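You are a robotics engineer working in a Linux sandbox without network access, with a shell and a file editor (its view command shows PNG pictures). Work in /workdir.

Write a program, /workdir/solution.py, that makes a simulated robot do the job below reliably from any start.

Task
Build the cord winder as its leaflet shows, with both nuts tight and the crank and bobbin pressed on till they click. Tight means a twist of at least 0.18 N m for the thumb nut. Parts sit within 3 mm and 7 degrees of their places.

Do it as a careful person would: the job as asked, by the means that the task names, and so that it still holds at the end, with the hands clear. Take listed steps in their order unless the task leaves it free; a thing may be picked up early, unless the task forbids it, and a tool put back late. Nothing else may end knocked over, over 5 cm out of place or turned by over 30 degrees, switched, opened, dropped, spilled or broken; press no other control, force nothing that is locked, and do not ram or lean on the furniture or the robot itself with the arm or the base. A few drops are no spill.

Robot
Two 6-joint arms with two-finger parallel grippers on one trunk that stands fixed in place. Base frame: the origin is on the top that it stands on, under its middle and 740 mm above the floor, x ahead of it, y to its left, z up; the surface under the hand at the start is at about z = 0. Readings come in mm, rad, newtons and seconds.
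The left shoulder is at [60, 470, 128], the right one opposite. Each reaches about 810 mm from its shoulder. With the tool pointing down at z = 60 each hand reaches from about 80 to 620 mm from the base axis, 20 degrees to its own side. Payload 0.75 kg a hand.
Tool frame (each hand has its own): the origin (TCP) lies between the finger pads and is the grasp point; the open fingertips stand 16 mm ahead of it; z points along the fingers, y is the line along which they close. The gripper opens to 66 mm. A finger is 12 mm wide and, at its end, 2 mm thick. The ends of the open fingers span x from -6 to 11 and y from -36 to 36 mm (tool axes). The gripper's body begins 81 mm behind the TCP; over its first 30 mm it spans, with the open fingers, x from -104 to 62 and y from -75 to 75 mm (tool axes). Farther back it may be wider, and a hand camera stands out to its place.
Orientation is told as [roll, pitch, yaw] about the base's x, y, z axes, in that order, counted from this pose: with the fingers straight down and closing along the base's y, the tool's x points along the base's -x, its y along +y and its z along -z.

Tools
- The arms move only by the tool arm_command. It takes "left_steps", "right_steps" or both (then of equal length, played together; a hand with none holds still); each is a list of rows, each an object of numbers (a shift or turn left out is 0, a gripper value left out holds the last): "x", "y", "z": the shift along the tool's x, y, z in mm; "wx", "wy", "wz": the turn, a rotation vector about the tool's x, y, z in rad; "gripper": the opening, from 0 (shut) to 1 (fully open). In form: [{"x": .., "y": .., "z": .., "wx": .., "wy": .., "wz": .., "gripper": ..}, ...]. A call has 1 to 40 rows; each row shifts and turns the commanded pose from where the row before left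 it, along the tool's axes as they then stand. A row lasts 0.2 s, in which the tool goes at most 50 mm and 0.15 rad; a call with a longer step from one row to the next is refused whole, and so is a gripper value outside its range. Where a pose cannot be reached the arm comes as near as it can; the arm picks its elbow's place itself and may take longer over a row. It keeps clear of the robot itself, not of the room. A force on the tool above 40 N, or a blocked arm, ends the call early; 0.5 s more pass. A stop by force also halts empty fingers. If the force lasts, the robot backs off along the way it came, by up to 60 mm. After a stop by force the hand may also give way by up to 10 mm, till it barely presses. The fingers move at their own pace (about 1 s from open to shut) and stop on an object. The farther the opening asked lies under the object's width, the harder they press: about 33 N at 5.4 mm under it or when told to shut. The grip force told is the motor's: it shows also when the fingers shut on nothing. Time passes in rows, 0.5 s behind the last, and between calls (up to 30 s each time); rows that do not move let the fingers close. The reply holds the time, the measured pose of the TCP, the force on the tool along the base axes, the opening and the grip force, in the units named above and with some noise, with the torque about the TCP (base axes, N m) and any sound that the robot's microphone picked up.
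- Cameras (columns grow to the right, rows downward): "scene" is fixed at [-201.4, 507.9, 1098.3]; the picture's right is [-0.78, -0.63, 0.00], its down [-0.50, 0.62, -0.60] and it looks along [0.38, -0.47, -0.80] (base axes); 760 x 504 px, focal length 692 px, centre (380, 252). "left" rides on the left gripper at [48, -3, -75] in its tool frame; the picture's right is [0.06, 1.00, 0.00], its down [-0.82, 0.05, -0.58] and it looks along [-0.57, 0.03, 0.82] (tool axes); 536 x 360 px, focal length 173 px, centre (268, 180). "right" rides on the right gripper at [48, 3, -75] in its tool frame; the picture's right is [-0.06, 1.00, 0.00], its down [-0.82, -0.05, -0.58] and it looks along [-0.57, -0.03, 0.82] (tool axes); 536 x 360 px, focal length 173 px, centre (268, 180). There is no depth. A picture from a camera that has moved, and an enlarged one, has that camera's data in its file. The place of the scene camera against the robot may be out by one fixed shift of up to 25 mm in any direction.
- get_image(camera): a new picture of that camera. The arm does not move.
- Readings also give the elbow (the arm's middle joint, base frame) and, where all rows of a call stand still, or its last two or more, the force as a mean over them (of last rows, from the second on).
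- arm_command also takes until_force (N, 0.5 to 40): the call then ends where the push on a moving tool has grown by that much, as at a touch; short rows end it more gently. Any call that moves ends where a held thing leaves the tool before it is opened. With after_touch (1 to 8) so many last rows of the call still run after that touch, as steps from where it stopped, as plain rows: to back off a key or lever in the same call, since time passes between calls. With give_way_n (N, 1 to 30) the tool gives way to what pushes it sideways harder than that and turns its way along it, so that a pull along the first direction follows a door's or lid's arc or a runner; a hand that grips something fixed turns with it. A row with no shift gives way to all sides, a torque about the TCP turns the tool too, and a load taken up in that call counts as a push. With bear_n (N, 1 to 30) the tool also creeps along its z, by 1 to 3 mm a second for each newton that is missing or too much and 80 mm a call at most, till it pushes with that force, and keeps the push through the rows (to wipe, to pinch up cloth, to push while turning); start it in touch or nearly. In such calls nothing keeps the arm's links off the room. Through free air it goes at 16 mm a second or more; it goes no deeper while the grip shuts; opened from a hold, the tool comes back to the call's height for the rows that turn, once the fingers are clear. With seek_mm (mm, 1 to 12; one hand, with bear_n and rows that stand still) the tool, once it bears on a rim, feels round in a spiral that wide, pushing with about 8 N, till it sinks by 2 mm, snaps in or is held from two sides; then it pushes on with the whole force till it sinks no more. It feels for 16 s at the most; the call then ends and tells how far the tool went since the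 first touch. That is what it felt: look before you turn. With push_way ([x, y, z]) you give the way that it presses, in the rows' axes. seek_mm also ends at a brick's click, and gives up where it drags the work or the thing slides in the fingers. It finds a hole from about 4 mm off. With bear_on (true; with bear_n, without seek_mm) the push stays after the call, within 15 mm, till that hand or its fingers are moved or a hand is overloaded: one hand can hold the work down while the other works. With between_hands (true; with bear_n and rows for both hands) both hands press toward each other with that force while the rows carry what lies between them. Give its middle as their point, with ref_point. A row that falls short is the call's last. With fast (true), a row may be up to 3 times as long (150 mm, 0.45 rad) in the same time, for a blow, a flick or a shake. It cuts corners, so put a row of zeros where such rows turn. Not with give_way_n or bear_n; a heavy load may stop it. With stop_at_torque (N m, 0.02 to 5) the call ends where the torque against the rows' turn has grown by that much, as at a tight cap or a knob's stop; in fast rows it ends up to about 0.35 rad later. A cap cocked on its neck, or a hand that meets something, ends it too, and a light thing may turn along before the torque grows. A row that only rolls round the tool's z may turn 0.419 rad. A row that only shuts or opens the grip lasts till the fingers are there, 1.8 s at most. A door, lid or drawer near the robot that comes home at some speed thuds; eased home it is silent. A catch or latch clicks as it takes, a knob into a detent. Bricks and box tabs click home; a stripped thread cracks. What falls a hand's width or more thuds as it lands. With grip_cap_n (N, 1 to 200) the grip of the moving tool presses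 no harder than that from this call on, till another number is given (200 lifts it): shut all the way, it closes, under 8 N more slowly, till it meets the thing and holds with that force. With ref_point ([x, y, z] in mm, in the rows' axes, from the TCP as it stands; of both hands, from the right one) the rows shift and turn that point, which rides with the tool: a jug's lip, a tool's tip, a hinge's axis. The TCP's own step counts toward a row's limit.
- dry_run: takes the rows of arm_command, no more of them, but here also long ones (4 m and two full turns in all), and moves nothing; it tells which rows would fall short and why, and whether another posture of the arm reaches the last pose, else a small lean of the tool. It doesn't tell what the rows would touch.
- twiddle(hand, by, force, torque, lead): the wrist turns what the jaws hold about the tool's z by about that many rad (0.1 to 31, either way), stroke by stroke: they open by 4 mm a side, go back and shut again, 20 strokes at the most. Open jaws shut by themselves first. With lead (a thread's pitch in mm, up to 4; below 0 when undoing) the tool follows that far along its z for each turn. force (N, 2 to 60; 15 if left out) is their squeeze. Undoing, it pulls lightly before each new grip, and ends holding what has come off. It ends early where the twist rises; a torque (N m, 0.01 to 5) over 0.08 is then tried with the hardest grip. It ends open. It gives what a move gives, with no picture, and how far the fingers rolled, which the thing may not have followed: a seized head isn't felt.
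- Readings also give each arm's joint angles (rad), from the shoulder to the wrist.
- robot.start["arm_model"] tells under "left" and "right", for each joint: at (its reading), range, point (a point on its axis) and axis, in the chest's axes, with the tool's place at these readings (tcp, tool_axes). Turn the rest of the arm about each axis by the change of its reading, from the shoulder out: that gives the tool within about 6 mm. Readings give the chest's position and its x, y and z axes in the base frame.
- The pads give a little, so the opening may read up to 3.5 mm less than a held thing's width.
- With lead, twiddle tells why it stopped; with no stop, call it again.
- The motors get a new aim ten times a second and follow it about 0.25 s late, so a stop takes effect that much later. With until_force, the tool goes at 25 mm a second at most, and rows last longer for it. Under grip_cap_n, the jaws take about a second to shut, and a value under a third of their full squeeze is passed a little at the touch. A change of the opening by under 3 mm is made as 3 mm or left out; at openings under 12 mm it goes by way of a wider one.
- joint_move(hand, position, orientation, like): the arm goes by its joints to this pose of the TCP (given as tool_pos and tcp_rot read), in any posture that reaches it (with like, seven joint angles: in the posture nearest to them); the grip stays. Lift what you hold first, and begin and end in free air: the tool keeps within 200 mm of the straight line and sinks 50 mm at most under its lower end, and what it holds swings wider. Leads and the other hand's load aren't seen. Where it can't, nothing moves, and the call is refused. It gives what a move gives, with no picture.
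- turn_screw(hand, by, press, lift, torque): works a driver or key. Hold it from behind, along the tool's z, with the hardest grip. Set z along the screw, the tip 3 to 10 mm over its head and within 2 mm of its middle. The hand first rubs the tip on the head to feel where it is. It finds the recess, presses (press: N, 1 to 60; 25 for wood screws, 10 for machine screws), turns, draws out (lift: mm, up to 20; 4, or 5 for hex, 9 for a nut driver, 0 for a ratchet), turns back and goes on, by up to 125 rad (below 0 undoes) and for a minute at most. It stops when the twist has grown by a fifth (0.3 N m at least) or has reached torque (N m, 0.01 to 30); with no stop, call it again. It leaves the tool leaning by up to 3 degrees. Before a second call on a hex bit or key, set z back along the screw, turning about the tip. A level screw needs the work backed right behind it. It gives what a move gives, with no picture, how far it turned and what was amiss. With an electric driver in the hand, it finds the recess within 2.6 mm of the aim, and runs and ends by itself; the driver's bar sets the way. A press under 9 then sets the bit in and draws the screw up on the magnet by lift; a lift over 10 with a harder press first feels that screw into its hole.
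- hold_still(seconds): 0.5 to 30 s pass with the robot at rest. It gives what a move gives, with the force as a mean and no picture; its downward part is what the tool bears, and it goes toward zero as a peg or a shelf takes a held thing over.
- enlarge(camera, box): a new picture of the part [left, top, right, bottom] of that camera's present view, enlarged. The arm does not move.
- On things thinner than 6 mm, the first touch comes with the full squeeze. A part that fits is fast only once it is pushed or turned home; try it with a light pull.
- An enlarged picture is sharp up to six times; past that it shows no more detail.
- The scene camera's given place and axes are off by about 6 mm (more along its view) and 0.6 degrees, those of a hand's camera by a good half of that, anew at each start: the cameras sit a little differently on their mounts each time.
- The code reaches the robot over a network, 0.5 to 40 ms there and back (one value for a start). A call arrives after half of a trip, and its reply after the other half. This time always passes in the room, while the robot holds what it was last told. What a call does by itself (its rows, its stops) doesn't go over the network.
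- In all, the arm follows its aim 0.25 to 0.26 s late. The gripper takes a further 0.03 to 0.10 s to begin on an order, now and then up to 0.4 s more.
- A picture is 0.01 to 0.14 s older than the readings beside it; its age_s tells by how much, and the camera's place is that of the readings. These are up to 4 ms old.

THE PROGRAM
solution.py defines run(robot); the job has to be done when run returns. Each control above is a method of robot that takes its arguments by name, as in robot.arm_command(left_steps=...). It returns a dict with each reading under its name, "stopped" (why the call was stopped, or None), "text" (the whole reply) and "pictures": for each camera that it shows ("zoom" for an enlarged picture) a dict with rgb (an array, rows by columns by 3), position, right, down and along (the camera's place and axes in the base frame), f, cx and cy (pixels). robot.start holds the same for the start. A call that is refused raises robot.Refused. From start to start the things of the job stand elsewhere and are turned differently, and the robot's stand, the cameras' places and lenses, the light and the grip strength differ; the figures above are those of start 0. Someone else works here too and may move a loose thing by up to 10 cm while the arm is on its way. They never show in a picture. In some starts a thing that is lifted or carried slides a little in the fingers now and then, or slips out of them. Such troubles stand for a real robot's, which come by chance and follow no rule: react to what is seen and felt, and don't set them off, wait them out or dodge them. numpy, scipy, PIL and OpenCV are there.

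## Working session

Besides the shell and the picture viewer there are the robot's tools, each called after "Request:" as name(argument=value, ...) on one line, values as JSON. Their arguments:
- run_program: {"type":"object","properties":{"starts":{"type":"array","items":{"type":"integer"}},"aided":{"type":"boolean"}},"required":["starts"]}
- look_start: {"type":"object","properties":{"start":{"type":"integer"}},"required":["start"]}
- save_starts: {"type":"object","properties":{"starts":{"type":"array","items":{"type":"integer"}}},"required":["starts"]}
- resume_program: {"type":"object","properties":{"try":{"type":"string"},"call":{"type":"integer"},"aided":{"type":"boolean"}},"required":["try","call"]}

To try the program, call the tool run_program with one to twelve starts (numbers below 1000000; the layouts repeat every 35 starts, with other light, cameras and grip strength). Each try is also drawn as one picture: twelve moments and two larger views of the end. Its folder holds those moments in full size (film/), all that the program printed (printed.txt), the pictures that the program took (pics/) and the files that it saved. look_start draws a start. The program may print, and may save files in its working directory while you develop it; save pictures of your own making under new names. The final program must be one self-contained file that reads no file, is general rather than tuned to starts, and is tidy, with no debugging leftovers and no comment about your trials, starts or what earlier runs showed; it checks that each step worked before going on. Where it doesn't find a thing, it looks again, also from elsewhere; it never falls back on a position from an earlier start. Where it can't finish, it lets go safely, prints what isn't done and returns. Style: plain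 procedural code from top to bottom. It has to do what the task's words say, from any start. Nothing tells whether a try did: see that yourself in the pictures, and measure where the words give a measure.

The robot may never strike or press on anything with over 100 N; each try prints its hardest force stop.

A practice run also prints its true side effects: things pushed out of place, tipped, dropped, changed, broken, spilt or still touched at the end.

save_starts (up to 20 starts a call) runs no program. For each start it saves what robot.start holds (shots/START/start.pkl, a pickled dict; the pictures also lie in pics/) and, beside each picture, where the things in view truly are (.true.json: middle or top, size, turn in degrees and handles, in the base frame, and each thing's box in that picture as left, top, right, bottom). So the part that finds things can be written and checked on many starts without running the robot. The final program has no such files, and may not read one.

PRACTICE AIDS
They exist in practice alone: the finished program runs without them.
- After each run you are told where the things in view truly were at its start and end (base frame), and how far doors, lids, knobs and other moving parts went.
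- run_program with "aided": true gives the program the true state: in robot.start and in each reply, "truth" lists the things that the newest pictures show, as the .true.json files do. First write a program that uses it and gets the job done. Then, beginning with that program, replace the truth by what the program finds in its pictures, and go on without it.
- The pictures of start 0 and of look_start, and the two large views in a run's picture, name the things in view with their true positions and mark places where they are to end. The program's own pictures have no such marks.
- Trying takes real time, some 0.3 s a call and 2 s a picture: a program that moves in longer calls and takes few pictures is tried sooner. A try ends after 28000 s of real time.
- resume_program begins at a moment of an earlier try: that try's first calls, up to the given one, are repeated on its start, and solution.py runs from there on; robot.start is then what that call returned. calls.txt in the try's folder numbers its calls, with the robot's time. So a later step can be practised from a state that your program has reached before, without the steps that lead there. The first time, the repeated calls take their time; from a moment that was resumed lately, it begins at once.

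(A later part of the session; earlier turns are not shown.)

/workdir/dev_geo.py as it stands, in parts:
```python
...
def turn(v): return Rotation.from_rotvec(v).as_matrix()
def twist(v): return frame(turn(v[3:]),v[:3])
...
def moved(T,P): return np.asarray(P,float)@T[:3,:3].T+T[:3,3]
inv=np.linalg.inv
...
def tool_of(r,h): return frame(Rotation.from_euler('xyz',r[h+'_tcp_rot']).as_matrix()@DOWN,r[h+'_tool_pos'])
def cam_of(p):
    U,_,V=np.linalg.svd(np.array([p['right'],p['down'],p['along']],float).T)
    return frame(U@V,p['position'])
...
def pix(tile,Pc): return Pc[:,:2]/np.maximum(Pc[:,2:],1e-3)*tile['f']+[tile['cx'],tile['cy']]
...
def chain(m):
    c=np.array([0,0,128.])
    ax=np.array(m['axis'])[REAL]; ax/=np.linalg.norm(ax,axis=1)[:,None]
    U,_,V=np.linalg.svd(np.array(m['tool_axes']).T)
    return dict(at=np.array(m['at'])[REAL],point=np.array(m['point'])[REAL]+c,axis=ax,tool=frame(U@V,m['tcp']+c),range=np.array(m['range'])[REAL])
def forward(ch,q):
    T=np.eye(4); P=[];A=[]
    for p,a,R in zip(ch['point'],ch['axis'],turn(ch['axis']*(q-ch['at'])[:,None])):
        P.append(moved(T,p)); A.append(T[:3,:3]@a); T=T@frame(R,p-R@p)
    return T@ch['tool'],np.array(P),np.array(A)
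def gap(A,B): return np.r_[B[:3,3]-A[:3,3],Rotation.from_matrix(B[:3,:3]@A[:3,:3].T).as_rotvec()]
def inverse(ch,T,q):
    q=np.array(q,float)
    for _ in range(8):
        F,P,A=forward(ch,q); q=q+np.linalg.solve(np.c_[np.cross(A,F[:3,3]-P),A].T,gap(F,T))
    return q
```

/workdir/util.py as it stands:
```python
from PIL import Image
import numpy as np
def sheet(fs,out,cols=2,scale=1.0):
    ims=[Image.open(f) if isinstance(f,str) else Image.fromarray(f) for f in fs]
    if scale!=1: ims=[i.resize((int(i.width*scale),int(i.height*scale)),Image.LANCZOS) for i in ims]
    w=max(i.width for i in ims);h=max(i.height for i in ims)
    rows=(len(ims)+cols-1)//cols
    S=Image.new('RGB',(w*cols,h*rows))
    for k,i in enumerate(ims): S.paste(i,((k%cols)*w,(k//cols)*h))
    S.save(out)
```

```bash
cd /workdir && cat > t8.py <<'E'
from dev_geo import *
np.set_printoptions(precision=1,suppress=True,linewidth=220)
for s in range(6):
    D=pickle.load(open('runs/008_start%d/d.pkl'%s,'rb'))
    ch=chain(pickle.load(open('shots/%d/start.pkl'%s,'rb'))['arm_model']['right'])
    for a in range(0,36,6):
        L=D[a:a+6]; q0=L[0][2]
        m=np.array([inverse(ch,tool_of(d[3],'right'),q0) for d in L]); p=np.array([d[3]['right_tool_pos'] for d in L])
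        f=np.array([d[3]['right_contact_force'] for d in L])
        print(s,'%-13s'%(L[0][0],),'mean',((m-q0)*1000).mean(0),'sd',((m-q0)*1000).std(0),'pos sd',p.std(0).round(2),'F',np.sqrt((f**2).sum(1).mean()).round(1),'t %.1f wall %.1f'%((L[-1][3]['t']-L[0][3]['t'])/5,L[1][4]))
E
python3 t8.py
```

```text
0 (0, 1, 4)     mean [ 0.3 21.   9.2  1.7  0.2  1.8] sd [ 3.1 13.4  5.4  2.   5.1  2.6] pos sd [1.6 1.9 6.1] F 6.2 t 2.7 wall 2.0
0 (1.5, 1, 10)  mean [ 0.6 21.3  2.9 -0.7  3.6  2.8] sd [1.9 3.  4.  2.1 3.1 3.3] pos sd [0.5 0.6 0.8] F 5.5 t 3.9 wall 3.3
0 (3, 1, 10)    mean [ 0.6 19.6  2.2  0.2  2.7  2.5] sd [2.2 2.5 2.9 0.9 0.9 4.4] pos sd [0.5 1.1 0.6] F 4.5 t 3.9 wall 3.4
0 (1.5, 2, 12)  mean [-1.5 24.7 -3.6  3.   4.9 -1.5] sd [0.9 1.7 2.5 1.8 4.  2.6] pos sd [0.4 0.6 0.7] F 4.0 t 4.3 wall 3.4
0 (2.5, 2, 16)  mean [ 1.2 21.7 -4.4  2.9  6.3  1.3] sd [1.5 1.5 1.4 2.7 2.9 1.5] pos sd [0.4 0.4 0.5] F 5.8 t 5.1 wall 4.5
0 (2, 3, 18)    mean [ 2.9 21.8 -2.3  0.1  6.6  2.7] sd [1.2 1.1 1.4 2.5 1.8 1.5] pos sd [0.3 0.4 0.6] F 3.6 t 5.5 wall 4.5
1 (0, 1, 4)     mean [-1.9  8.4  7.7  1.7  2.4 -2.6] sd [2.  8.5 6.7 3.5 4.1 2.6] pos sd [2.  1.2 2.6] F 5.6 t 2.7 wall 2.5
1 (1.5, 1, 10)  mean [ 1.6  9.4  4.6 -1.1  2.6  0.4] sd [1.8 0.8 1.3 1.2 1.5 2.5] pos sd [0.3 0.4 0.3] F 3.3 t 3.9 wall 3.0
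1 (3, 1, 10)    mean [ 1.1 10.1  4.5 -1.3  3.8 -1.5] sd [2.  1.4 1.8 1.7 1.7 3.6] pos sd [0.4 0.4 0.6] F 3.3 t 3.9 wall 3.6
1 (1.5, 2, 12)  mean [-0.7  9.3  1.  -0.   3.6 -3.8] sd [0.8 1.1 1.9 1.5 1.3 3.2] pos sd [0.5 0.1 0.3] F 2.6 t 4.3 wall 3.6
1 (2.5, 2, 16)  mean [-3.  13.1 -0.4 -0.3  6.5 -3.2] sd [1.6 1.9 1.3 1.1 1.6 3.3] pos sd [0.7 0.4 0.7] F 2.5 t 5.1 wall 4.6
1 (2, 3, 18)    mean [-4.4 11.5  3.3 -2.8  3.4 -4.1] sd [2.9 1.5 1.6 2.1 1.  3.2] pos sd [0.5 0.4 0.2] F 2.6 t 5.5 wall 4.0
2 (0, 1, 4)     mean [ 2.1 17.   6.9  0.1  1.4  2.4] sd [ 2.1 12.1  8.2  2.6  2.4  4.2] pos sd [0.7 2.5 6.7] F 7.9 t 2.7 wall 2.3
2 (1.5, 1, 10)  mean [-1.2 23.   7.3  0.  -1.3  0.2] sd [1.3 3.  2.9 0.7 2.8 1.8] pos sd [0.7 0.5 2.2] F 6.7 t 4.0 wall 3.5
2 (3, 1, 10)    mean [ 1.  22.6  5.3  0.8  0.2  1.5] sd [0.8 3.2 5.3 1.5 4.5 1.2] pos sd [0.3 0.6 2. ] F 6.1 t 3.9 wall 2.7
2 (1.5, 2, 12)  mean [ 1.1 29.7 -5.9  3.1  4.4  2.9] sd [1.1 2.9 5.4 2.2 3.2 2.1] pos sd [0.3 0.7 0.9] F 8.4 t 4.3 wall 3.3
2 (2.5, 2, 16)  mean [ 1.9 28.  -3.9  0.8  3.9  3.4] sd [1.9 3.9 3.4 2.3 2.6 2.8] pos sd [0.6 0.6 1.5] F 7.3 t 5.1 wall 3.5
2 (2, 3, 18)    mean [ 6.9 30.4 -9.4 -1.4  5.5  7.2] sd [1.5 1.6 5.  1.6 3.2 1.7] pos sd [0.4 0.9 0.8] F 5.8 t 5.6 wall 3.7
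3 (2, 1, 6)     mean [ 2.3 20.1  7.3 -1.5  1.1  0.7] sd [1.2 1.1 1.9 1.4 2.1 2.1] pos sd [0.7 0.4 0.7] F 5.4 t 3.1 wall 3.0
3 (2, 1, 20)    mean [ 3.  16.1 10.6 -2.   2.2  0.4] sd [1.5 2.5 1.9 1.2 2.4 2.1] pos sd [0.5 0.5 0.9] F 3.8 t 5.9 wall 5.0
3 (4, 1, 20)    mean [ 4.5  8.6 13.9 -3.5  3.7  2.8] sd [0.8 1.8 2.4 1.6 1.4 1.3] pos sd [0.5 0.6 1. ] F 3.8 t 6.0 wall 4.9
3 (1.2, 2, 8)   mean [ 2.6 10.6 12.3 -1.8  3.6  1.8] sd [1.4 1.1 3.  1.6 2.5 1.5] pos sd [0.4 0.5 1. ] F 5.5 t 3.5 wall 3.0
3 (1.5, 2, 24)  mean [ 1.6 11.5 12.2 -2.5  4.3  1.8] sd [0.3 1.6 1.1 0.8 2.7 2.2] pos sd [0.3 0.5 0.6] F 4.9 t 6.7 wall 5.0
3 (1.2, 4, 24)  mean [ 3.2 13.3 12.  -3.2  5.1  3.8] sd [1.  1.9 1.7 1.3 2.3 3.3] pos sd [0.3 0.4 0.5] F 4.5 t 6.7 wall 5.4
4 (2, 1, 6)     mean [-1.8 10.5  6.5 -0.1  0.  -4.6] sd [1.1 3.2 3.7 1.  1.3 2.5] pos sd [0.9 0.5 0.2] F 2.8 t 3.2 wall 1.8
4 (2, 1, 20)    mean [ 1.4 16.2  7.1 -1.  -6.  -0.1] sd [1.6 2.8 2.1 1.2 4.4 2.1] pos sd [0.7 0.5 1. ] F 3.5 t 6.0 wall 3.9
4 (4, 1, 20)    mean [  0.7  20.9   6.4  -0.  -10.4  -2.4] sd [3.1 3.  2.9 1.  0.9 3.1] pos sd [1.  0.6 0.4] F 2.8 t 5.9 wall 5.0
4 (1.2, 2, 8)   mean [ 1.6 20.1  4.8 -0.7 -9.3 -1.9] sd [1.4 3.4 3.2 0.8 2.4 2.8] pos sd [0.6 0.4 0.7] F 2.5 t 3.5 wall 2.4
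4 (1.5, 2, 24)  mean [-3.  18.8  1.7  1.2 -4.5 -6.5] sd [1.9 2.6 2.9 1.5 4.1 2.3] pos sd [0.5 0.6 1.1] F 3.1 t 6.8 wall 5.5
4 (1.2, 4, 24)  mean [-3.7 13.8 -1.7  0.2 -0.2 -7.1] sd [1.  0.7 1.4 2.  1.1 1.6] pos sd [0.6 0.5 0.4] F 2.1 t 6.8 wall 4.6
5 (2, 1, 6)     mean [ 1.5 20.4 11.9 -1.2  0.7  0.8] sd [1.5 3.5 5.6 1.7 4.  1. ] pos sd [0.8 0.9 2.3] F 5.0 t 3.1 wall 2.5
5 (2, 1, 20)    mean [ 1.6 15.9 15.2 -0.2  0.3  0.6] sd [1.  2.8 3.4 2.4 2.1 1.6] pos sd [0.4 0.8 1.5] F 5.1 t 5.9 wall 4.2
5 (4, 1, 20)    mean [ 1.2 13.7 22.5  0.1 -8.  -2.9] sd [1.4 6.4 3.4 0.6 2.9 2.5] pos sd [0.8 0.6 3. ] F 6.5 t 5.9 wall 6.2
5 (1.2, 2, 8)   mean [ -1.1  11.2  26.6   2.1 -10.3  -4.1] sd [1.1 2.1 4.  2.2 2.9 2. ] pos sd [0.6 0.6 0.7] F 6.6 t 3.5 wall 2.9
5 (1.5, 2, 24)  mean [ -0.5   9.4  30.7   1.1 -10.9  -4.9] sd [1.6 3.1 3.3 2.6 2.4 2.3] pos sd [0.8 0.3 1.1] F 6.0 t 6.7 wall 4.6
5 (1.2, 4, 24)  mean [ -0.4   8.6  34.4  -0.1 -13.3  -6.1] sd [1.3 1.9 2.6 1.1 2.2 3. ] pos sd [0.6 0.5 0.4] F 6.4 t 6.7 wall 4.8
```

```bash
cd /workdir && cat > t8.py <<'E'
from dev_geo import *
np.set_printoptions(precision=1,suppress=True,linewidth=220)
for s in (5,1):
    D=pickle.load(open('runs/008_start%d/d.pkl'%s,'rb'))
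    ch=chain(pickle.load(open('shots/%d/start.pkl'%s,'rb'))['arm_model']['right'])
    E=np.array([gap(forward(ch,d[2])[0],tool_of(d[3],'right'))*[1,1,1,1e3,1e3,1e3] for d in D])
    for k,n in enumerate('x y z rx ry rz'.split()): print(n,' '.join('%5.1f'%v for v in E[:,k]))
    print('Fy',' '.join('%5.1f'%d[3]['right_contact_force'][1] for d in D))
E
python3 t8.py; sed -n 5,6p runs/008_start5/calls.txt | cut -c1-900
```

```text
x  -0.6  -1.8  -1.7  -1.6  -3.2  -2.7  -2.9  -1.8  -2.8  -2.3  -2.5  -2.1  -3.2  -2.5  -2.3  -0.9  -1.8  -3.1  -1.2  -1.5  -1.9  -2.8  -1.3  -2.3  -1.1  -3.3  -2.9  -2.5  -1.4  -2.3  -2.1  -1.7  -1.4  -3.2  -2.8  -2.5
y  -1.8  -4.8  -3.7  -2.7  -2.6  -3.0  -2.6  -3.8  -4.4  -3.1  -3.0  -4.7  -4.6  -4.4  -2.6  -3.8  -3.7  -3.6  -4.1  -4.6  -5.2  -4.4  -3.6  -5.3  -5.1  -5.3  -4.9  -5.9  -5.3  -5.4  -5.2  -5.9  -5.3  -6.0  -6.6  -5.6
z -10.1 -16.3 -13.4 -11.5 -14.9 -15.9 -12.4  -9.8 -12.6 -13.8 -11.5 -14.2  -9.8 -13.2 -12.0 -11.3 -19.2 -15.1 -12.9 -14.8 -12.5 -13.5 -13.0 -13.7 -14.8 -13.3 -11.6 -14.4 -13.8 -14.4 -13.9 -14.1 -14.2 -14.6 -14.4 -15.2
rx -20.0 -34.6 -29.5 -31.2 -34.6 -34.6 -27.4 -24.1 -30.9 -27.4 -29.5 -34.4 -24.1 -26.0 -23.2 -20.9 -34.6 -26.0 -25.6 -23.8 -25.1 -24.3 -20.6 -26.8 -29.6 -24.3 -24.9 -27.5 -25.9 -26.0 -23.3 -26.9 -24.2 -29.1 -29.1 -30.9
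ry   7.3  15.3  10.1   9.1  15.3  15.3  14.7  10.7  12.7  14.6  10.1  10.8  10.7  12.0   9.0   9.1  15.2  12.0  13.4  14.3  12.5  15.2  12.6   9.2  14.6  15.2   8.0  16.8   9.7  12.0  11.1  13.7  10.7  11.4  11.4  12.7
rz   1.1  -0.7   1.2   1.3   1.3   1.3  -0.8   1.2   1.3   2.2   1.2   1.3   2.2   6.2   3.2   3.1   6.3   3.2   1.2   3.2   3.2  -0.8   3.1   6.2   1.3   6.2   3.2   4.2   4.2   6.2   8.2   5.2   8.2   3.2   4.2   5.3
Fy  -4.1  -2.1  -2.1  -6.6  -0.9   4.4  -6.0  -8.0  -0.7  -0.5  -0.7   0.7  -3.1  -0.4   9.4   6.7   4.9   6.4   4.2  10.9   5.7   4.2   4.4  -0.4   7.9  -0.3  -1.1  -4.9   7.1   5.8   7.1  -1.6   7.9  -2.4  -6.3  -5.7
x  -4.4  -1.4  -1.7  -5.8  -0.1  -4.1  -2.2  -2.6  -2.3  -2.0  -1.5  -2.4  -1.8  -2.5  -3.0  -2.3  -2.0  -2.4  -1.9  -1.4  -1.0  -1.1  -0.9  -0.3  -1.7  -0.4  -1.7  -0.0  -1.4  -1.3  -0.8  -0.8  -1.3  -1.1  -2.1  -1.9
y  -1.3  -0.2  -0.7  -2.7   0.4  -2.8  -0.7  -1.0  -0.6  -0.3  -0.2   0.1  -0.1  -0.8  -0.2  -0.8  -1.3  -0.9  -0.5  -0.6  -0.7  -0.6  -0.4  -0.6  -1.0  -1.2  -0.8  -1.2  -1.8  -2.0  -2.9  -2.5  -2.5  -2.3  -1.6  -2.0
z  -8.5  -5.5  -4.3  -4.4   0.2  -4.1  -4.3  -3.9  -3.8  -4.0  -3.4  -4.0  -3.8  -3.9  -5.3  -4.1  -4.0  -3.3  -3.5  -3.1  -2.8  -2.6  -2.8  -2.6  -3.3  -3.5  -4.3  -2.2  -4.4  -3.9  -4.4  -3.9  -4.3  -4.0  -4.1  -4.2
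rx  -7.3  -6.7  -4.8  -3.1   5.4  -9.4  -5.9  -4.6  -7.4  -6.4  -5.0  -7.7  -9.5  -5.6  -6.5  -7.4  -7.4  -5.1  -4.1  -2.3  -3.1  -5.0  -5.0  -6.7  -5.6  -5.6  -7.9  -4.0  -5.7  -9.3  -5.6  -9.1  -6.0 -10.4  -9.2  -8.1
ry  27.9  22.6  21.3  24.5  -1.6  13.1  15.0  16.8  17.6  15.9  13.2  14.0  15.3  18.6  18.1  17.6  17.6  15.5  16.0  12.4  12.0  13.2  13.2  12.3  18.6  16.3  20.7  11.5  20.8  21.1  18.6  16.7  17.2  14.8  16.7  14.9
rz   0.9   7.9  -3.1  -6.1  -1.0   1.0   1.0   1.0   3.0   1.0   3.0   1.0   1.0   1.0   4.0   4.0   6.0   3.0  -2.0   6.0   4.0   1.0   6.0   4.0  -1.0   5.0  -1.0  -1.0   0.9  -1.0   1.0  -2.0  -1.0   3.0   5.0  -1.0
Fy   0.9   2.8   1.7  -2.2   0.2  -2.4   1.9   0.9   0.8   1.2   1.8   0.1  -0.3   0.3  -0.4  -0.6   1.8  -1.2   0.8  -1.4   0.0   1.8  -0.2   0.4   0.2   0.8   0.3  -0.1  -1.5   0.8   0.7  -0.2   0.0  -0.3  -0.4  -0.7
5 12.9 s arm_command
6 16.0 s arm_command
```

```bash
cd /workdir
python3 - <<'E'
from util import sheet
import pickle
sheet([pickle.load(open('shots/%d/start.pkl'%s,'rb'))['pictures']['scene']['rgb'] for s in (1,5,8,11,14,17)],'pics/a.png',3,0.72)
E
```

```text
(no output)
```

View /workdir/pics/a.png

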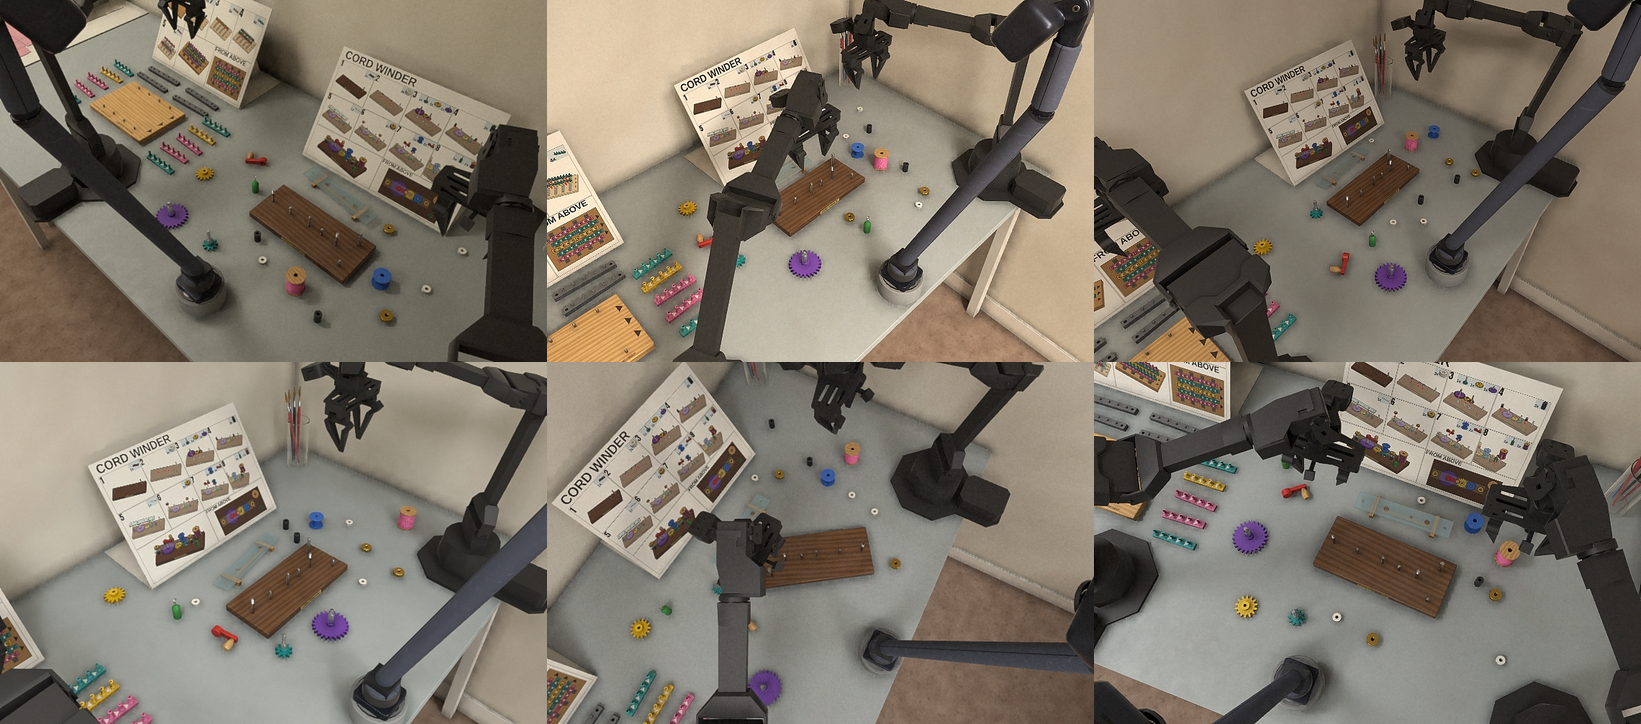

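```bash
cd /workdir && cat > t9.py <<'E'
from dev_geo import *
import json
from util import sheet
far=[];gaps=[];near=[]
for s in range(20):
    T=json.load(open('shots/%d/pics/000_scene.true.json'%s)); T=T if isinstance(T,list) else T['things']
    P=[t for t in T if t['name'] in('white bush','large gear','medium gear','small gear','black pillar','cord spool','cord guide','thumb nut','crank','empty bobbin')]
    B=[t for t in T if t['name'] in('winder base','gear cover')]
    for i,a in enumerate(P):
        c=np.array(a['centre'][:2]); far.append((c[0],s,a['name'],c[1]))
        near.append((min(np.hypot(*(c-[60,470])),np.hypot(*(c-[60,-470]))),np.hypot(*c),s,a['name']))
        for b in P[:i]: gaps.append((np.hypot(*(c-b['centre'][:2]))-a['size'][0]/2-b['size'][0]/2,s,a['name'],b['name']))
        for b in B:
            d=abs((c-b['centre'][:2])@turn([0,0,np.radians(b['yaw'])])[:2,:2])-np.array(b['size'][:2])/2
            gaps.append((np.linalg.norm(np.maximum(d,0))-a['size'][0]/2,s,a['name'],b['name']))
    print(s,[(b['centre'][:2],b['yaw']) for b in B],len(P),end=' | ')
print(); print(sorted(far)[::-1][:12]); print([(round(g[0]),)+g[1:] for g in sorted(gaps)[:10]]); print([(round(g[0]),)+g[2:] for g in sorted(near)[:5]],[(round(g[0]),)+g[2:] for g in sorted(near)[-6:]],[(round(g[1]),)+g[2:] for g in sorted(near,key=lambda g:g[1])[:5]])
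ims=[]
for s in list(dict.fromkeys(f[1] for f in sorted(far)[::-1]))[:6]:
    p=pickle.load(open('shots/%d/start.pkl'%s,'rb'))['pictures']['scene']
    X,Y=np.meshgrid(np.arange(750,150,-2.5),np.arange(600,-650,-2.5),indexing='ij')
    u=pix(p,moved(inv(cam_of(p)),np.c_[X.ravel(),Y.ravel(),0*X.ravel()])).reshape(*X.shape,2).astype(np.float32)
    im=cv2.remap(p['rgb'],u,None,cv2.INTER_LINEAR); im[20::40,::4]=(0,0,255); im[::4,::40]=(0,0,255); cv2.putText(im,str(s),(5,20),0,0.7,(255,0,0),2); ims.append(im)
sheet(ims,'pics/a.png',3)
E
python3 t9.py
```

```text
0 [([280.0, -74.0], 93.0), ([425.0, -172.0], -93.0)] 14 | 1 [([278.0, -64.0], -91.0), ([411.0, -46.0], -98.0)] 14 | 2 [([284.0, -79.0], 86.0), ([409.0, -79.0], -87.0)] 14 | 3 [([332.0, -133.0], -86.0), ([460.0, -109.0], -86.0)] 14 | 4 [([283.0, -52.0], -93.0), ([445.0, -98.0], -86.0)] 14 | 5 [([341.0, -52.0], -89.0), ([452.0, -27.0], -90.0)] 14 | 6 [([295.0, -61.0], -90.0), ([426.0, -36.0], -87.0)] 14 | 7 [([267.0, -66.0], -96.0), ([405.0, -113.0], -86.0)] 14 | 8 [([308.0, -103.0], -90.0), ([437.0, -105.0], -86.0)] 14 | 9 [([288.0, -139.0], -85.0), ([429.0, -109.0], -82.0)] 14 | 10 [([340.0, -159.0], -92.0), ([456.0, -88.0], -91.0)] 14 | 11 [([315.0, -128.0], -89.0), ([444.0, -126.0], -80.0)] 14 | 12 [([271.0, -130.0], -90.0), ([439.0, -84.0], -93.0)] 14 | 13 [([307.0, -159.0], -87.0), ([467.0, -110.0], -93.0)] 14 | 14 [([241.0, -136.0], 35.0), ([440.0, -114.0], -92.0)] 14 | 15 [([321.0, -130.0], -90.0), ([461.0, -112.0], -89.0)] 14 | 16 [([292.0, -123.0], -93.0), ([411.0, -75.0], -90.0)] 14 | 17 [([286.0, -75.0], -94.0), ([411.0, -75.0], -90.0)] 14 | 18 [([321.0, -130.0], -90.0), ([480.0, -121.0], -90.0)] 14 | 19 [([282.0, -52.0], -89.0), ([392.0, -70.0], -89.0)] 13 | 
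[(np.float64(589.0), 11, 'medium gear', np.float64(148.0)), (np.float64(576.0), 15, 'black pillar', np.float64(-430.0)), (np.float64(549.0), 18, 'thumb nut', np.float64(-440.0)), (np.float64(538.0), 6, 'black pillar', np.float64(-367.0)), (np.float64(533.0), 14, 'black pillar', np.float64(-436.0)), (np.float64(532.0), 10, 'cord spool', np.float64(-381.0)), (np.float64(532.0), 5, 'medium gear', np.float64(216.0)), (np.float64(522.0), 14, 'medium gear', np.float64(207.0)), (np.float64(522.0), 5, 'white bush', np.float64(-429.0)), (np.float64(519.0), 3, 'thumb nut', np.float64(-361.0)), (np.float64(508.0), 18, 'cord guide', np.float64(182.0)), (np.float64(503.0), 13, 'cord guide', np.float64(164.0))]
[(14, 15, 'white bush', 'winder base'), (16, 12, 'white bush', 'winder base'), (19, 4, 'thumb nut', 'white bush'), (20, 9, 'small gear', 'gear cover'), (20, 9, 'black pillar', 'gear cover'), (20, 18, 'large gear', 'winder base'), (21, 17, 'thumb nut', 'black pillar'), (22, 6, 'thumb nut', 'white bush'), (22, 17, 'white bush', 'gear cover'), (24, 8, 'small gear', 'winder base')]
[(135, 8, 'thumb nut'), (136, 10, 'thumb nut'), (137, 13, 'cord spool'), (140, 2, 'white bush'), (141, 16, 'thumb nut')] [(557, 14, 'small gear'), (562, 4, 'cord guide'), (566, 18, 'black pillar'), (571, 11, 'white bush'), (583, 9, 'small gear'), (619, 11, 'medium gear')] [(84, 18, 'medium gear'), (101, 12, 'crank'), (110, 0, 'cord guide'), (124, 19, 'cord guide'), (128, 1, 'small gear')]
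```

View /workdir/pics/a.png

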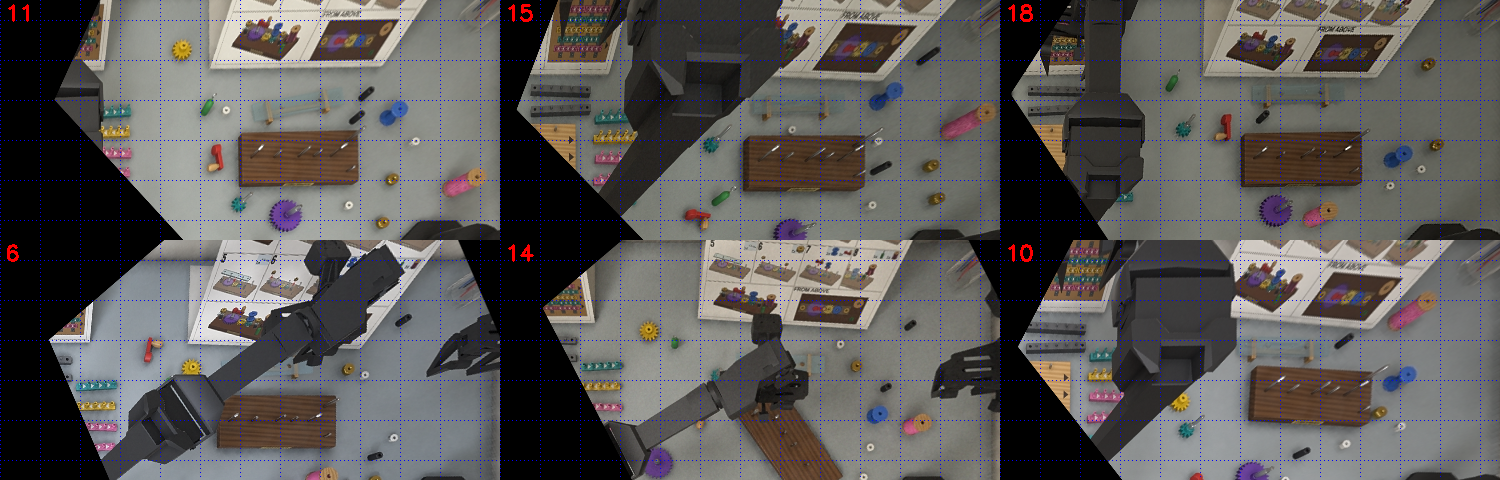

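```bash
cd /workdir && python3 t4.py | grep -v "^     " | grep -v none | cut -c1-260; cat t1.py | tail -22; python3 - <<'E'
import pickle,numpy as np
for s in (0,3,7,12):
    st=pickle.load(open('shots/%d/start.pkl'%s,'rb')); m=st['arm_model']['right']
    print(st['chest position'],st['chest axes'],np.round(m['point'][1],1),[ (round(p['f'],1),p['cx'],p['cy']) for p in st['pictures'].values()])
print(st.keys()); print(st['pictures']['left'].keys()); print(m)
E
```

```text
006_start4 right 40 mount [ 48.46   2.32 -75.01] [0.27 0.39 0.19]
  offsets  rms mm [0.42 0.38 0.58] deg [0.2  0.14 0.07] off [ 1.38 -0.03  0.61 -1.38 -2.86  1.15] mount [-1.24 -0.74  1.81] [ 0.05 -0.02  0.  ] sag [-0. -0. -0. -0. -0.  0.] [ 0. -0.]
  +sag     rms mm [0.38 0.36 0.52] deg [0.2  0.14 0.07] off [ 1.4  -0.31  1.38 -1.41 -2.92  1.2 ] mount [-1.3  -0.74  1.73] [ 0.02 -0.03  0.  ] sag [-0.    0.02 -0.13  0.22 -0.2   0.  ] [-0. -0.]
  +tilt    rms mm [0.24 0.33 0.38] deg [0.13 0.12 0.06] off [ 1.12  0.17  0.81 -1.12 -2.86  1.12] mount [-1.37 -0.71  1.84] [-0.11  0.06  0.  ] sag [-0.    0.01 -0.04  0.15 -0.18  0.  ] [ 0.13 -0.55]
006_start4 left 12 mount [ 47.64  -2.83 -74.35] [0.17 0.24 0.18]
  offsets  rms mm [1.28 0.51 0.7 ] deg [0.14 0.31 0.14] off [ 0.6   0.21  0.32 -1.19 -0.87  0.21] mount [-2.84 -0.49  2.01] [-0.02  0.34 -0.  ] sag [-0.  0. -0.  0. -0. -0.] [-0. -0.]
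  +sag     rms mm [1.27 0.47 0.69] deg [0.14 0.31 0.13] off [ 0.6  -0.12 -0.46 -1.19 -0.82  0.22] mount [-2.91 -0.47  2.44] [-0.03  0.34 -0.  ] sag [-0.    0.04  0.17 -0.08  0.13 -0.  ] [ 0. -0.]
  +tilt    rms mm [1.07 0.49 0.24] deg [0.1  0.3  0.05] off [ 0.15  0.46 -0.21 -0.56 -0.92  0.22] mount [-2.95 -0.25  2.22] [ 0.07  0.4  -0.  ] sag [ 0.    0.03  0.11 -0.04  0.21 -0.  ] [-0.06 -0.9 ]
006_start9 right 39 mount [ 47.88   3.67 -75.  ] [0.48 0.36 0.2 ]
  offsets  rms mm [0.61 0.47 0.46] deg [0.15 0.12 0.06] off [-0.71 -0.33  0.5   2.39 -0.66 -1.4 ] mount [ 1.6  -3.12 -3.89] [ 0.21 -0.02 -0.01] sag [ 0. -0.  0.  0. -0. -0.] [0. 0.]
  +sag     rms mm [0.52 0.41 0.32] deg [0.19 0.14 0.05] off [-0.68 -0.6   1.79  2.36 -0.67 -1.34] mount [ 1.58 -3.18 -3.96] [ 0.18 -0.06 -0.01] sag [ 0.    0.02 -0.27  0.36 -0.14  0.  ] [ 0. -0.]
  +tilt    rms mm [0.45 0.27 0.39] deg [0.11 0.14 0.05] off [-0.8   0.    1.1   2.45 -0.4  -1.45] mount [ 1.35 -3.21 -4.31] [ 0.12  0.07 -0.01] sag [ 0.    0.01 -0.19  0.3  -0.18  0.  ] [ 0.36 -0.45]
006_start9 left 12 mount [ 48.13  -2.95 -74.39] [0.16 0.15 0.16]
  offsets  rms mm [0.37 0.22 0.53] deg [0.1  0.15 0.06] off [ 0.41  0.46 -0.3  -0.92  0.05  0.2 ] mount [ 1.01 -2.83 -3.8 ] [ 0.24 -0.43 -0.  ] sag [-0. -0. -0. -0.  0.  0.] [ 0. -0.]
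  +sag     rms mm [0.39 0.21 0.54] deg [0.09 0.14 0.06] off [ 0.41  0.65  0.02 -0.92  0.    0.19] mount [ 1.06 -2.79 -4.11] [ 0.22 -0.41 -0.  ] sag [-0.   -0.02 -0.07 -0.17  0.07 -0.  ] [-0. -0.]
  +tilt    rms mm [0.32 0.15 0.24] deg [0.04 0.13 0.05] off [ 0.23  0.85 -0.83 -0.65  0.08  0.29] mount [ 1.1  -2.93 -4.09] [ 0.27 -0.31 -0.  ] sag [ 0.   -0.    0.09 -0.25 -0.25 -0.  ] [-0.1  -0.48]
    for s in (1,-1):
        w=np.array([[p['x0'],p['y0'],16],[p['x1'],p['y0'],16],[p['x0'],p['y1'],16],[p['x1'],p['y1'],16],[p['X0'],p['Y0'],-35],[p['X1'],p['Y0'],-35],[p['X0'],p['Y1'],-35],[p['X1'],p['Y1'],-35]])
        out.append(((w+[0,op/2,0])*[1,s,1],'black'))
    return out
p0=dict(x0=-2.5,x1=7.5,y0=0,y1=1.5,X0=-17,X1=21,Y0=3,Y1=19)
obs=[];poses={}
for run in ('006_start4','006_start9'):
  F=pickle.load(open('runs/%s/fing.pkl'%run,'rb'))
  for base in (0,5):
    h=F[base]['hand']
    f=F[base]; M=inv(tool_of(f['reading'],h))@cam_of(f['views'][0])
    T=np.eye(4)
    for i in (0,1,2,3):
        f=F[base+i]; op=f['reading'][h+'_opening']
        if i==0:
            sol=[solid(*b) for b in B(p0,op)]
            T,_=fit(sol,T,M,f['views'][1:],[],[5,5,5,.003,.003,.003],(50,30,16),0.3)
        obs.append(dict(group=run+h,cam=M,tiles=f['views'][1:],arg=op))
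    poses[run+h]=T
p,poses=refine(B,p0,dict(x1=0,X0=5,X1=5,Y0=5,Y1=5),obs,poses,[5,5,5,.005,.005,.005],(20,12,8,5,3,3),0.3)
for k,T in poses.items(): print(k,T[:3,3].round(2),np.degrees(Rotation.from_matrix(T[:3,:3]).as_rotvec()).round(2))
sheet([overlay(B,p,obs[i],poses[obs[i]['group']],k,0.3,0.6) for i in (0,7) for k in (0,1)],'pics/a.png',4,0.9)
[-0.0, 0.1, 128.0] [[1.0, 0.0, 0.0], [0.0, 1.0, 0.0], [0.0, 0.0, 1.0]] [  60. -470.    0.] [(692.4, 380.0, 252.0), (173.4, 268.0, 180.0), (173.4, 268.0, 180.0)]
[0.0, 0.1, 128.0] [[1.0, -0.0002, 0.0], [0.0002, 1.0, 0.0], [0.0, 0.0, 1.0]] [  60. -470.    0.] [(662.1, 380.0, 252.0), (173.4, 268.0, 180.0), (173.4, 268.0, 180.0)]
[-0.2, -0.0, 127.9] [[1.0, -0.0002, 0.0], [0.0002, 1.0, 0.0], [0.0, 0.0, 1.0]] [  60. -470.    0.] [(628.5, 380.0, 252.0), (173.4, 268.0, 180.0), (173.4, 268.0, 180.0)]
[0.2, 0.0, 128.0] [[1.0, 0.0, 0.0], [0.0, 1.0, 0.0], [0.0, 0.0, 1.0]] [  60. -470.    0.] [(692.4, 380.0, 252.0), (173.4, 268.0, 180.0), (173.4, 268.0, 180.0)]
dict_keys(['stopped', 'text', 't', 'left_tool_pos', 'left_tcp_rot', 'left_contact_force', 'left_moment', 'left_opening', 'left_grip_force', 'left_joint angles', 'left_elbow', 'right_tool_pos', 'right_tcp_rot', 'right_contact_force', 'right_moment', 'right_opening', 'right_grip_force', 'right_joint angles', 'right_elbow', 'chest position', 'chest axes', 'pictures', 'arm_model'])
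dict_keys(['position', 'right', 'down', 'along', 'f', 'cx', 'cy', 'age_s', 'rgb'])
{'at': [0.34051, -0.34121, 0.0, 1.64183, -0.00105, 1.85424, 0.344], 'range': [[-3.05433, 3.05433], [-1.81514, 1.22173], [0.0, 0.0], [0.03491, 3.10669], [-3.05433, 3.05433], [-1.8326, 2.19911], [-3.05433, 3.05433]], 'point': [[60.0, -470.0, -48.0], [60.0, -470.0, 0.0], [60.0, -470.0, 0.0], [18.3, -484.8, 302.7], [200.0, -420.4, 356.0], [290.8, -388.2, 382.7], [289.5, -388.8, 278.0]], 'axis': [[0.0, 0.0, 1.0], [-0.3339, 0.9426, 0.0], [0.0, 0.0, 0.0], [-0.3339, 0.9426, 0.0], [0.9084, 0.3218, 0.2669], [-0.3336, 0.9427, -0.0011], [-0.0121, -0.0054, -0.9999]], 'slides': [False, False, False, False, False, False, False], 'tcp': [288.5, -389.3, 183.0], 'tool_axes': [[-0.9999, 0.0046, 0.0113], [0.0046, 1.0, -0.0055], [-0.0114, -0.0054, -0.9999]]}
```

```bash
cd /workdir && cat > t10.py <<'E'
from dev_geo import *
np.set_printoptions(precision=1,suppress=True,linewidth=220)
A=np.array([10,20,-12,12,12,10])*1e-3
for s in (0,2,4,5):
    D=pickle.load(open('runs/008_start%d/d.pkl'%s,'rb'))
    ch=chain(pickle.load(open('shots/%d/start.pkl'%s,'rb'))['arm_model']['right'])
    T0=forward(ch,D[0][2])[0]
    E=np.array([gap(T0,tool_of(d[3],'right'))*[1,1,1,1e3,1e3,1e3] for d in D]).reshape(6,6,6).mean(1)
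    print(s,'obs   ',(E-E[1])[[2,3,4,5]].ravel())
    for dp,dr in ((1,3),(2,3),(1,4)):
        T=T0; C=T0; out=[]
        for (k,half,n),d,q0,_,_ in D:
            for q in [q0+d,q0+d,q0+d,q0+d/2,q0]+[q0+A*k*(1-i/n)*(-1)**(i//half) for i in range(n)]+[q0,q0]:
                N=forward(ch,q)[0]; X=inv(T)@N; T=N
                C=C@twist(np.r_[X[:3,3].round(dp),Rotation.from_matrix(X[:3,:3]).as_rotvec().round(dr)])
            out.append(gap(T0,C)*[1,1,1,1e3,1e3,1e3])
        P=np.array(out).reshape(6,6,6).mean(1); print('  ',(dp,dr),(P-P[1])[[2,3,4,5]].ravel())
E
python3 t10.py
```

```text
0 obs    [ 0.   0.5  0.9  3.3 -0.9  0.1  1.   1.2  0.4  3.5  2.3  1.1 -0.   1.8  1.9  5.4  0.8  1.1 -0.5  1.3  1.2  1.8 -0.2  2.1]
   (1, 3) [  0.3   0.6   0.3   0.7  -3.3  -0.2   0.4   0.8   0.8   1.6  -6.3  -3.7  -0.2   1.5   1.3   0.  -11.6 -16.6  -0.6   1.5   0.8  -0.9 -18.  -24.3]
   (2, 3) [ -0.    0.1   0.1   0.7  -3.3  -0.2  -0.1   0.    0.1   1.6  -6.3  -3.7  -0.2  -0.    0.2   0.  -11.6 -16.6  -0.4  -0.1   0.3  -0.9 -18.  -24.3]
   (1, 4) [ 0.2  0.5  0.2  0.6  0.7 -0.5  0.4  0.7  0.8  1.   1.9 -0.5 -0.2  1.3  1.2  1.1  2.5 -0.4 -0.5  1.4  0.6  1.2  2.6 -1.9]
2 obs    [-1.1  0.7  0.8  1.2  0.3  0.8 -0.8  2.5  0.5  1.9  2.4 -0.9 -0.9  2.2  0.8  1.3  0.1 -0.2 -2.4  3.9  1.2  1.7 -2.5  1.3]
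   (1, 3) [-0.1  0.7  0.3 -0.7  2.4  0.3 -0.1  1.8  0.8 -1.1 10.   0.7 -1.1  2.3  0.5  9.5 10.6  1.  -2.5  3.7 -0.1 12.8  6.3 -0.9]
   (2, 3) [-0.  -0.   0.  -0.7  2.4  0.3 -0.1  0.   0.1 -1.1 10.   0.7 -0.3 -0.1  0.2  9.5 10.6  1.  -0.5 -0.2  0.3 12.8  6.3 -0.9]
   (1, 4) [-0.1  0.8  0.4 -0.4 -0.7  0.2 -0.1  1.8  0.8 -0.9 -1.6  0.8 -0.9  2.5  0.4 -0.1 -1.9  1.2 -2.1  3.9 -0.4  1.  -2.2  1.8]
4 obs    [ 0.9  0.3 -1.2  1.  -0.   1.2  1.2  0.5 -0.5  0.8 -1.5  1.8  1.6 -0.4  0.7  2.4 -0.6  1.   2.1 -0.6  3.1  2.8 -4.7  1.3]
   (1, 3) [  1.    0.6  -0.6  -3.3  -0.9   0.5   1.3   0.5  -0.7  -7.2  -2.7   0.8   1.5  -0.2   1.1 -14.2  -3.9   3.5   1.5  -0.7   2.9 -14.4  -1.9   7.1]
   (2, 3) [  0.2  -0.1   0.1  -3.3  -0.9   0.5   0.3  -0.1   0.2  -7.2  -2.7   0.8   0.3  -0.1   0.1 -14.2  -3.9   3.5   0.2  -0.1   0.  -14.4  -1.9   7.1]
   (1, 4) [ 0.9  0.6 -0.6 -0.5 -0.7  0.   1.2  0.5 -0.7 -0.9 -1.1  0.3  1.5 -0.2  1.1 -2.3 -0.7  0.4  1.6 -0.7  2.8 -4.3 -0.4 -0.6]
5 obs    [ 0.1 -0.2 -1.   3.1 -1.   3.   0.6 -0.9 -1.   4.6  0.6  1.6  0.2 -1.7 -1.3  2.6  0.4  3.1  0.1 -2.2 -2.   1.7 -0.4  4.6]
   (1, 3) [-0.3 -1.  -0.4  3.3 -0.4 -1.8 -0.3 -1.1 -0.8  9.5  4.2  2.1 -0.  -1.7 -1.2  9.3  8.3 -2.4  0.2 -2.  -1.9  2.3 11.9 -7.1]
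   (2, 3) [ 0.   0.   0.   3.3 -0.4 -1.8  0.1  0.1  0.   9.5  4.2  2.1  0.2  0.2  0.1  9.3  8.3 -2.4  0.2  0.2  0.2  2.3 11.9 -7.1]
   (1, 4) [-0.3 -0.9 -0.4 -0.5  0.1  0.4 -0.4 -1.1 -0.8 -0.9  0.2  0.6 -0.1 -1.7 -1.2 -1.5 -0.1  1.6  0.1 -2.1 -1.8  0.2  0.8  2.8]
```

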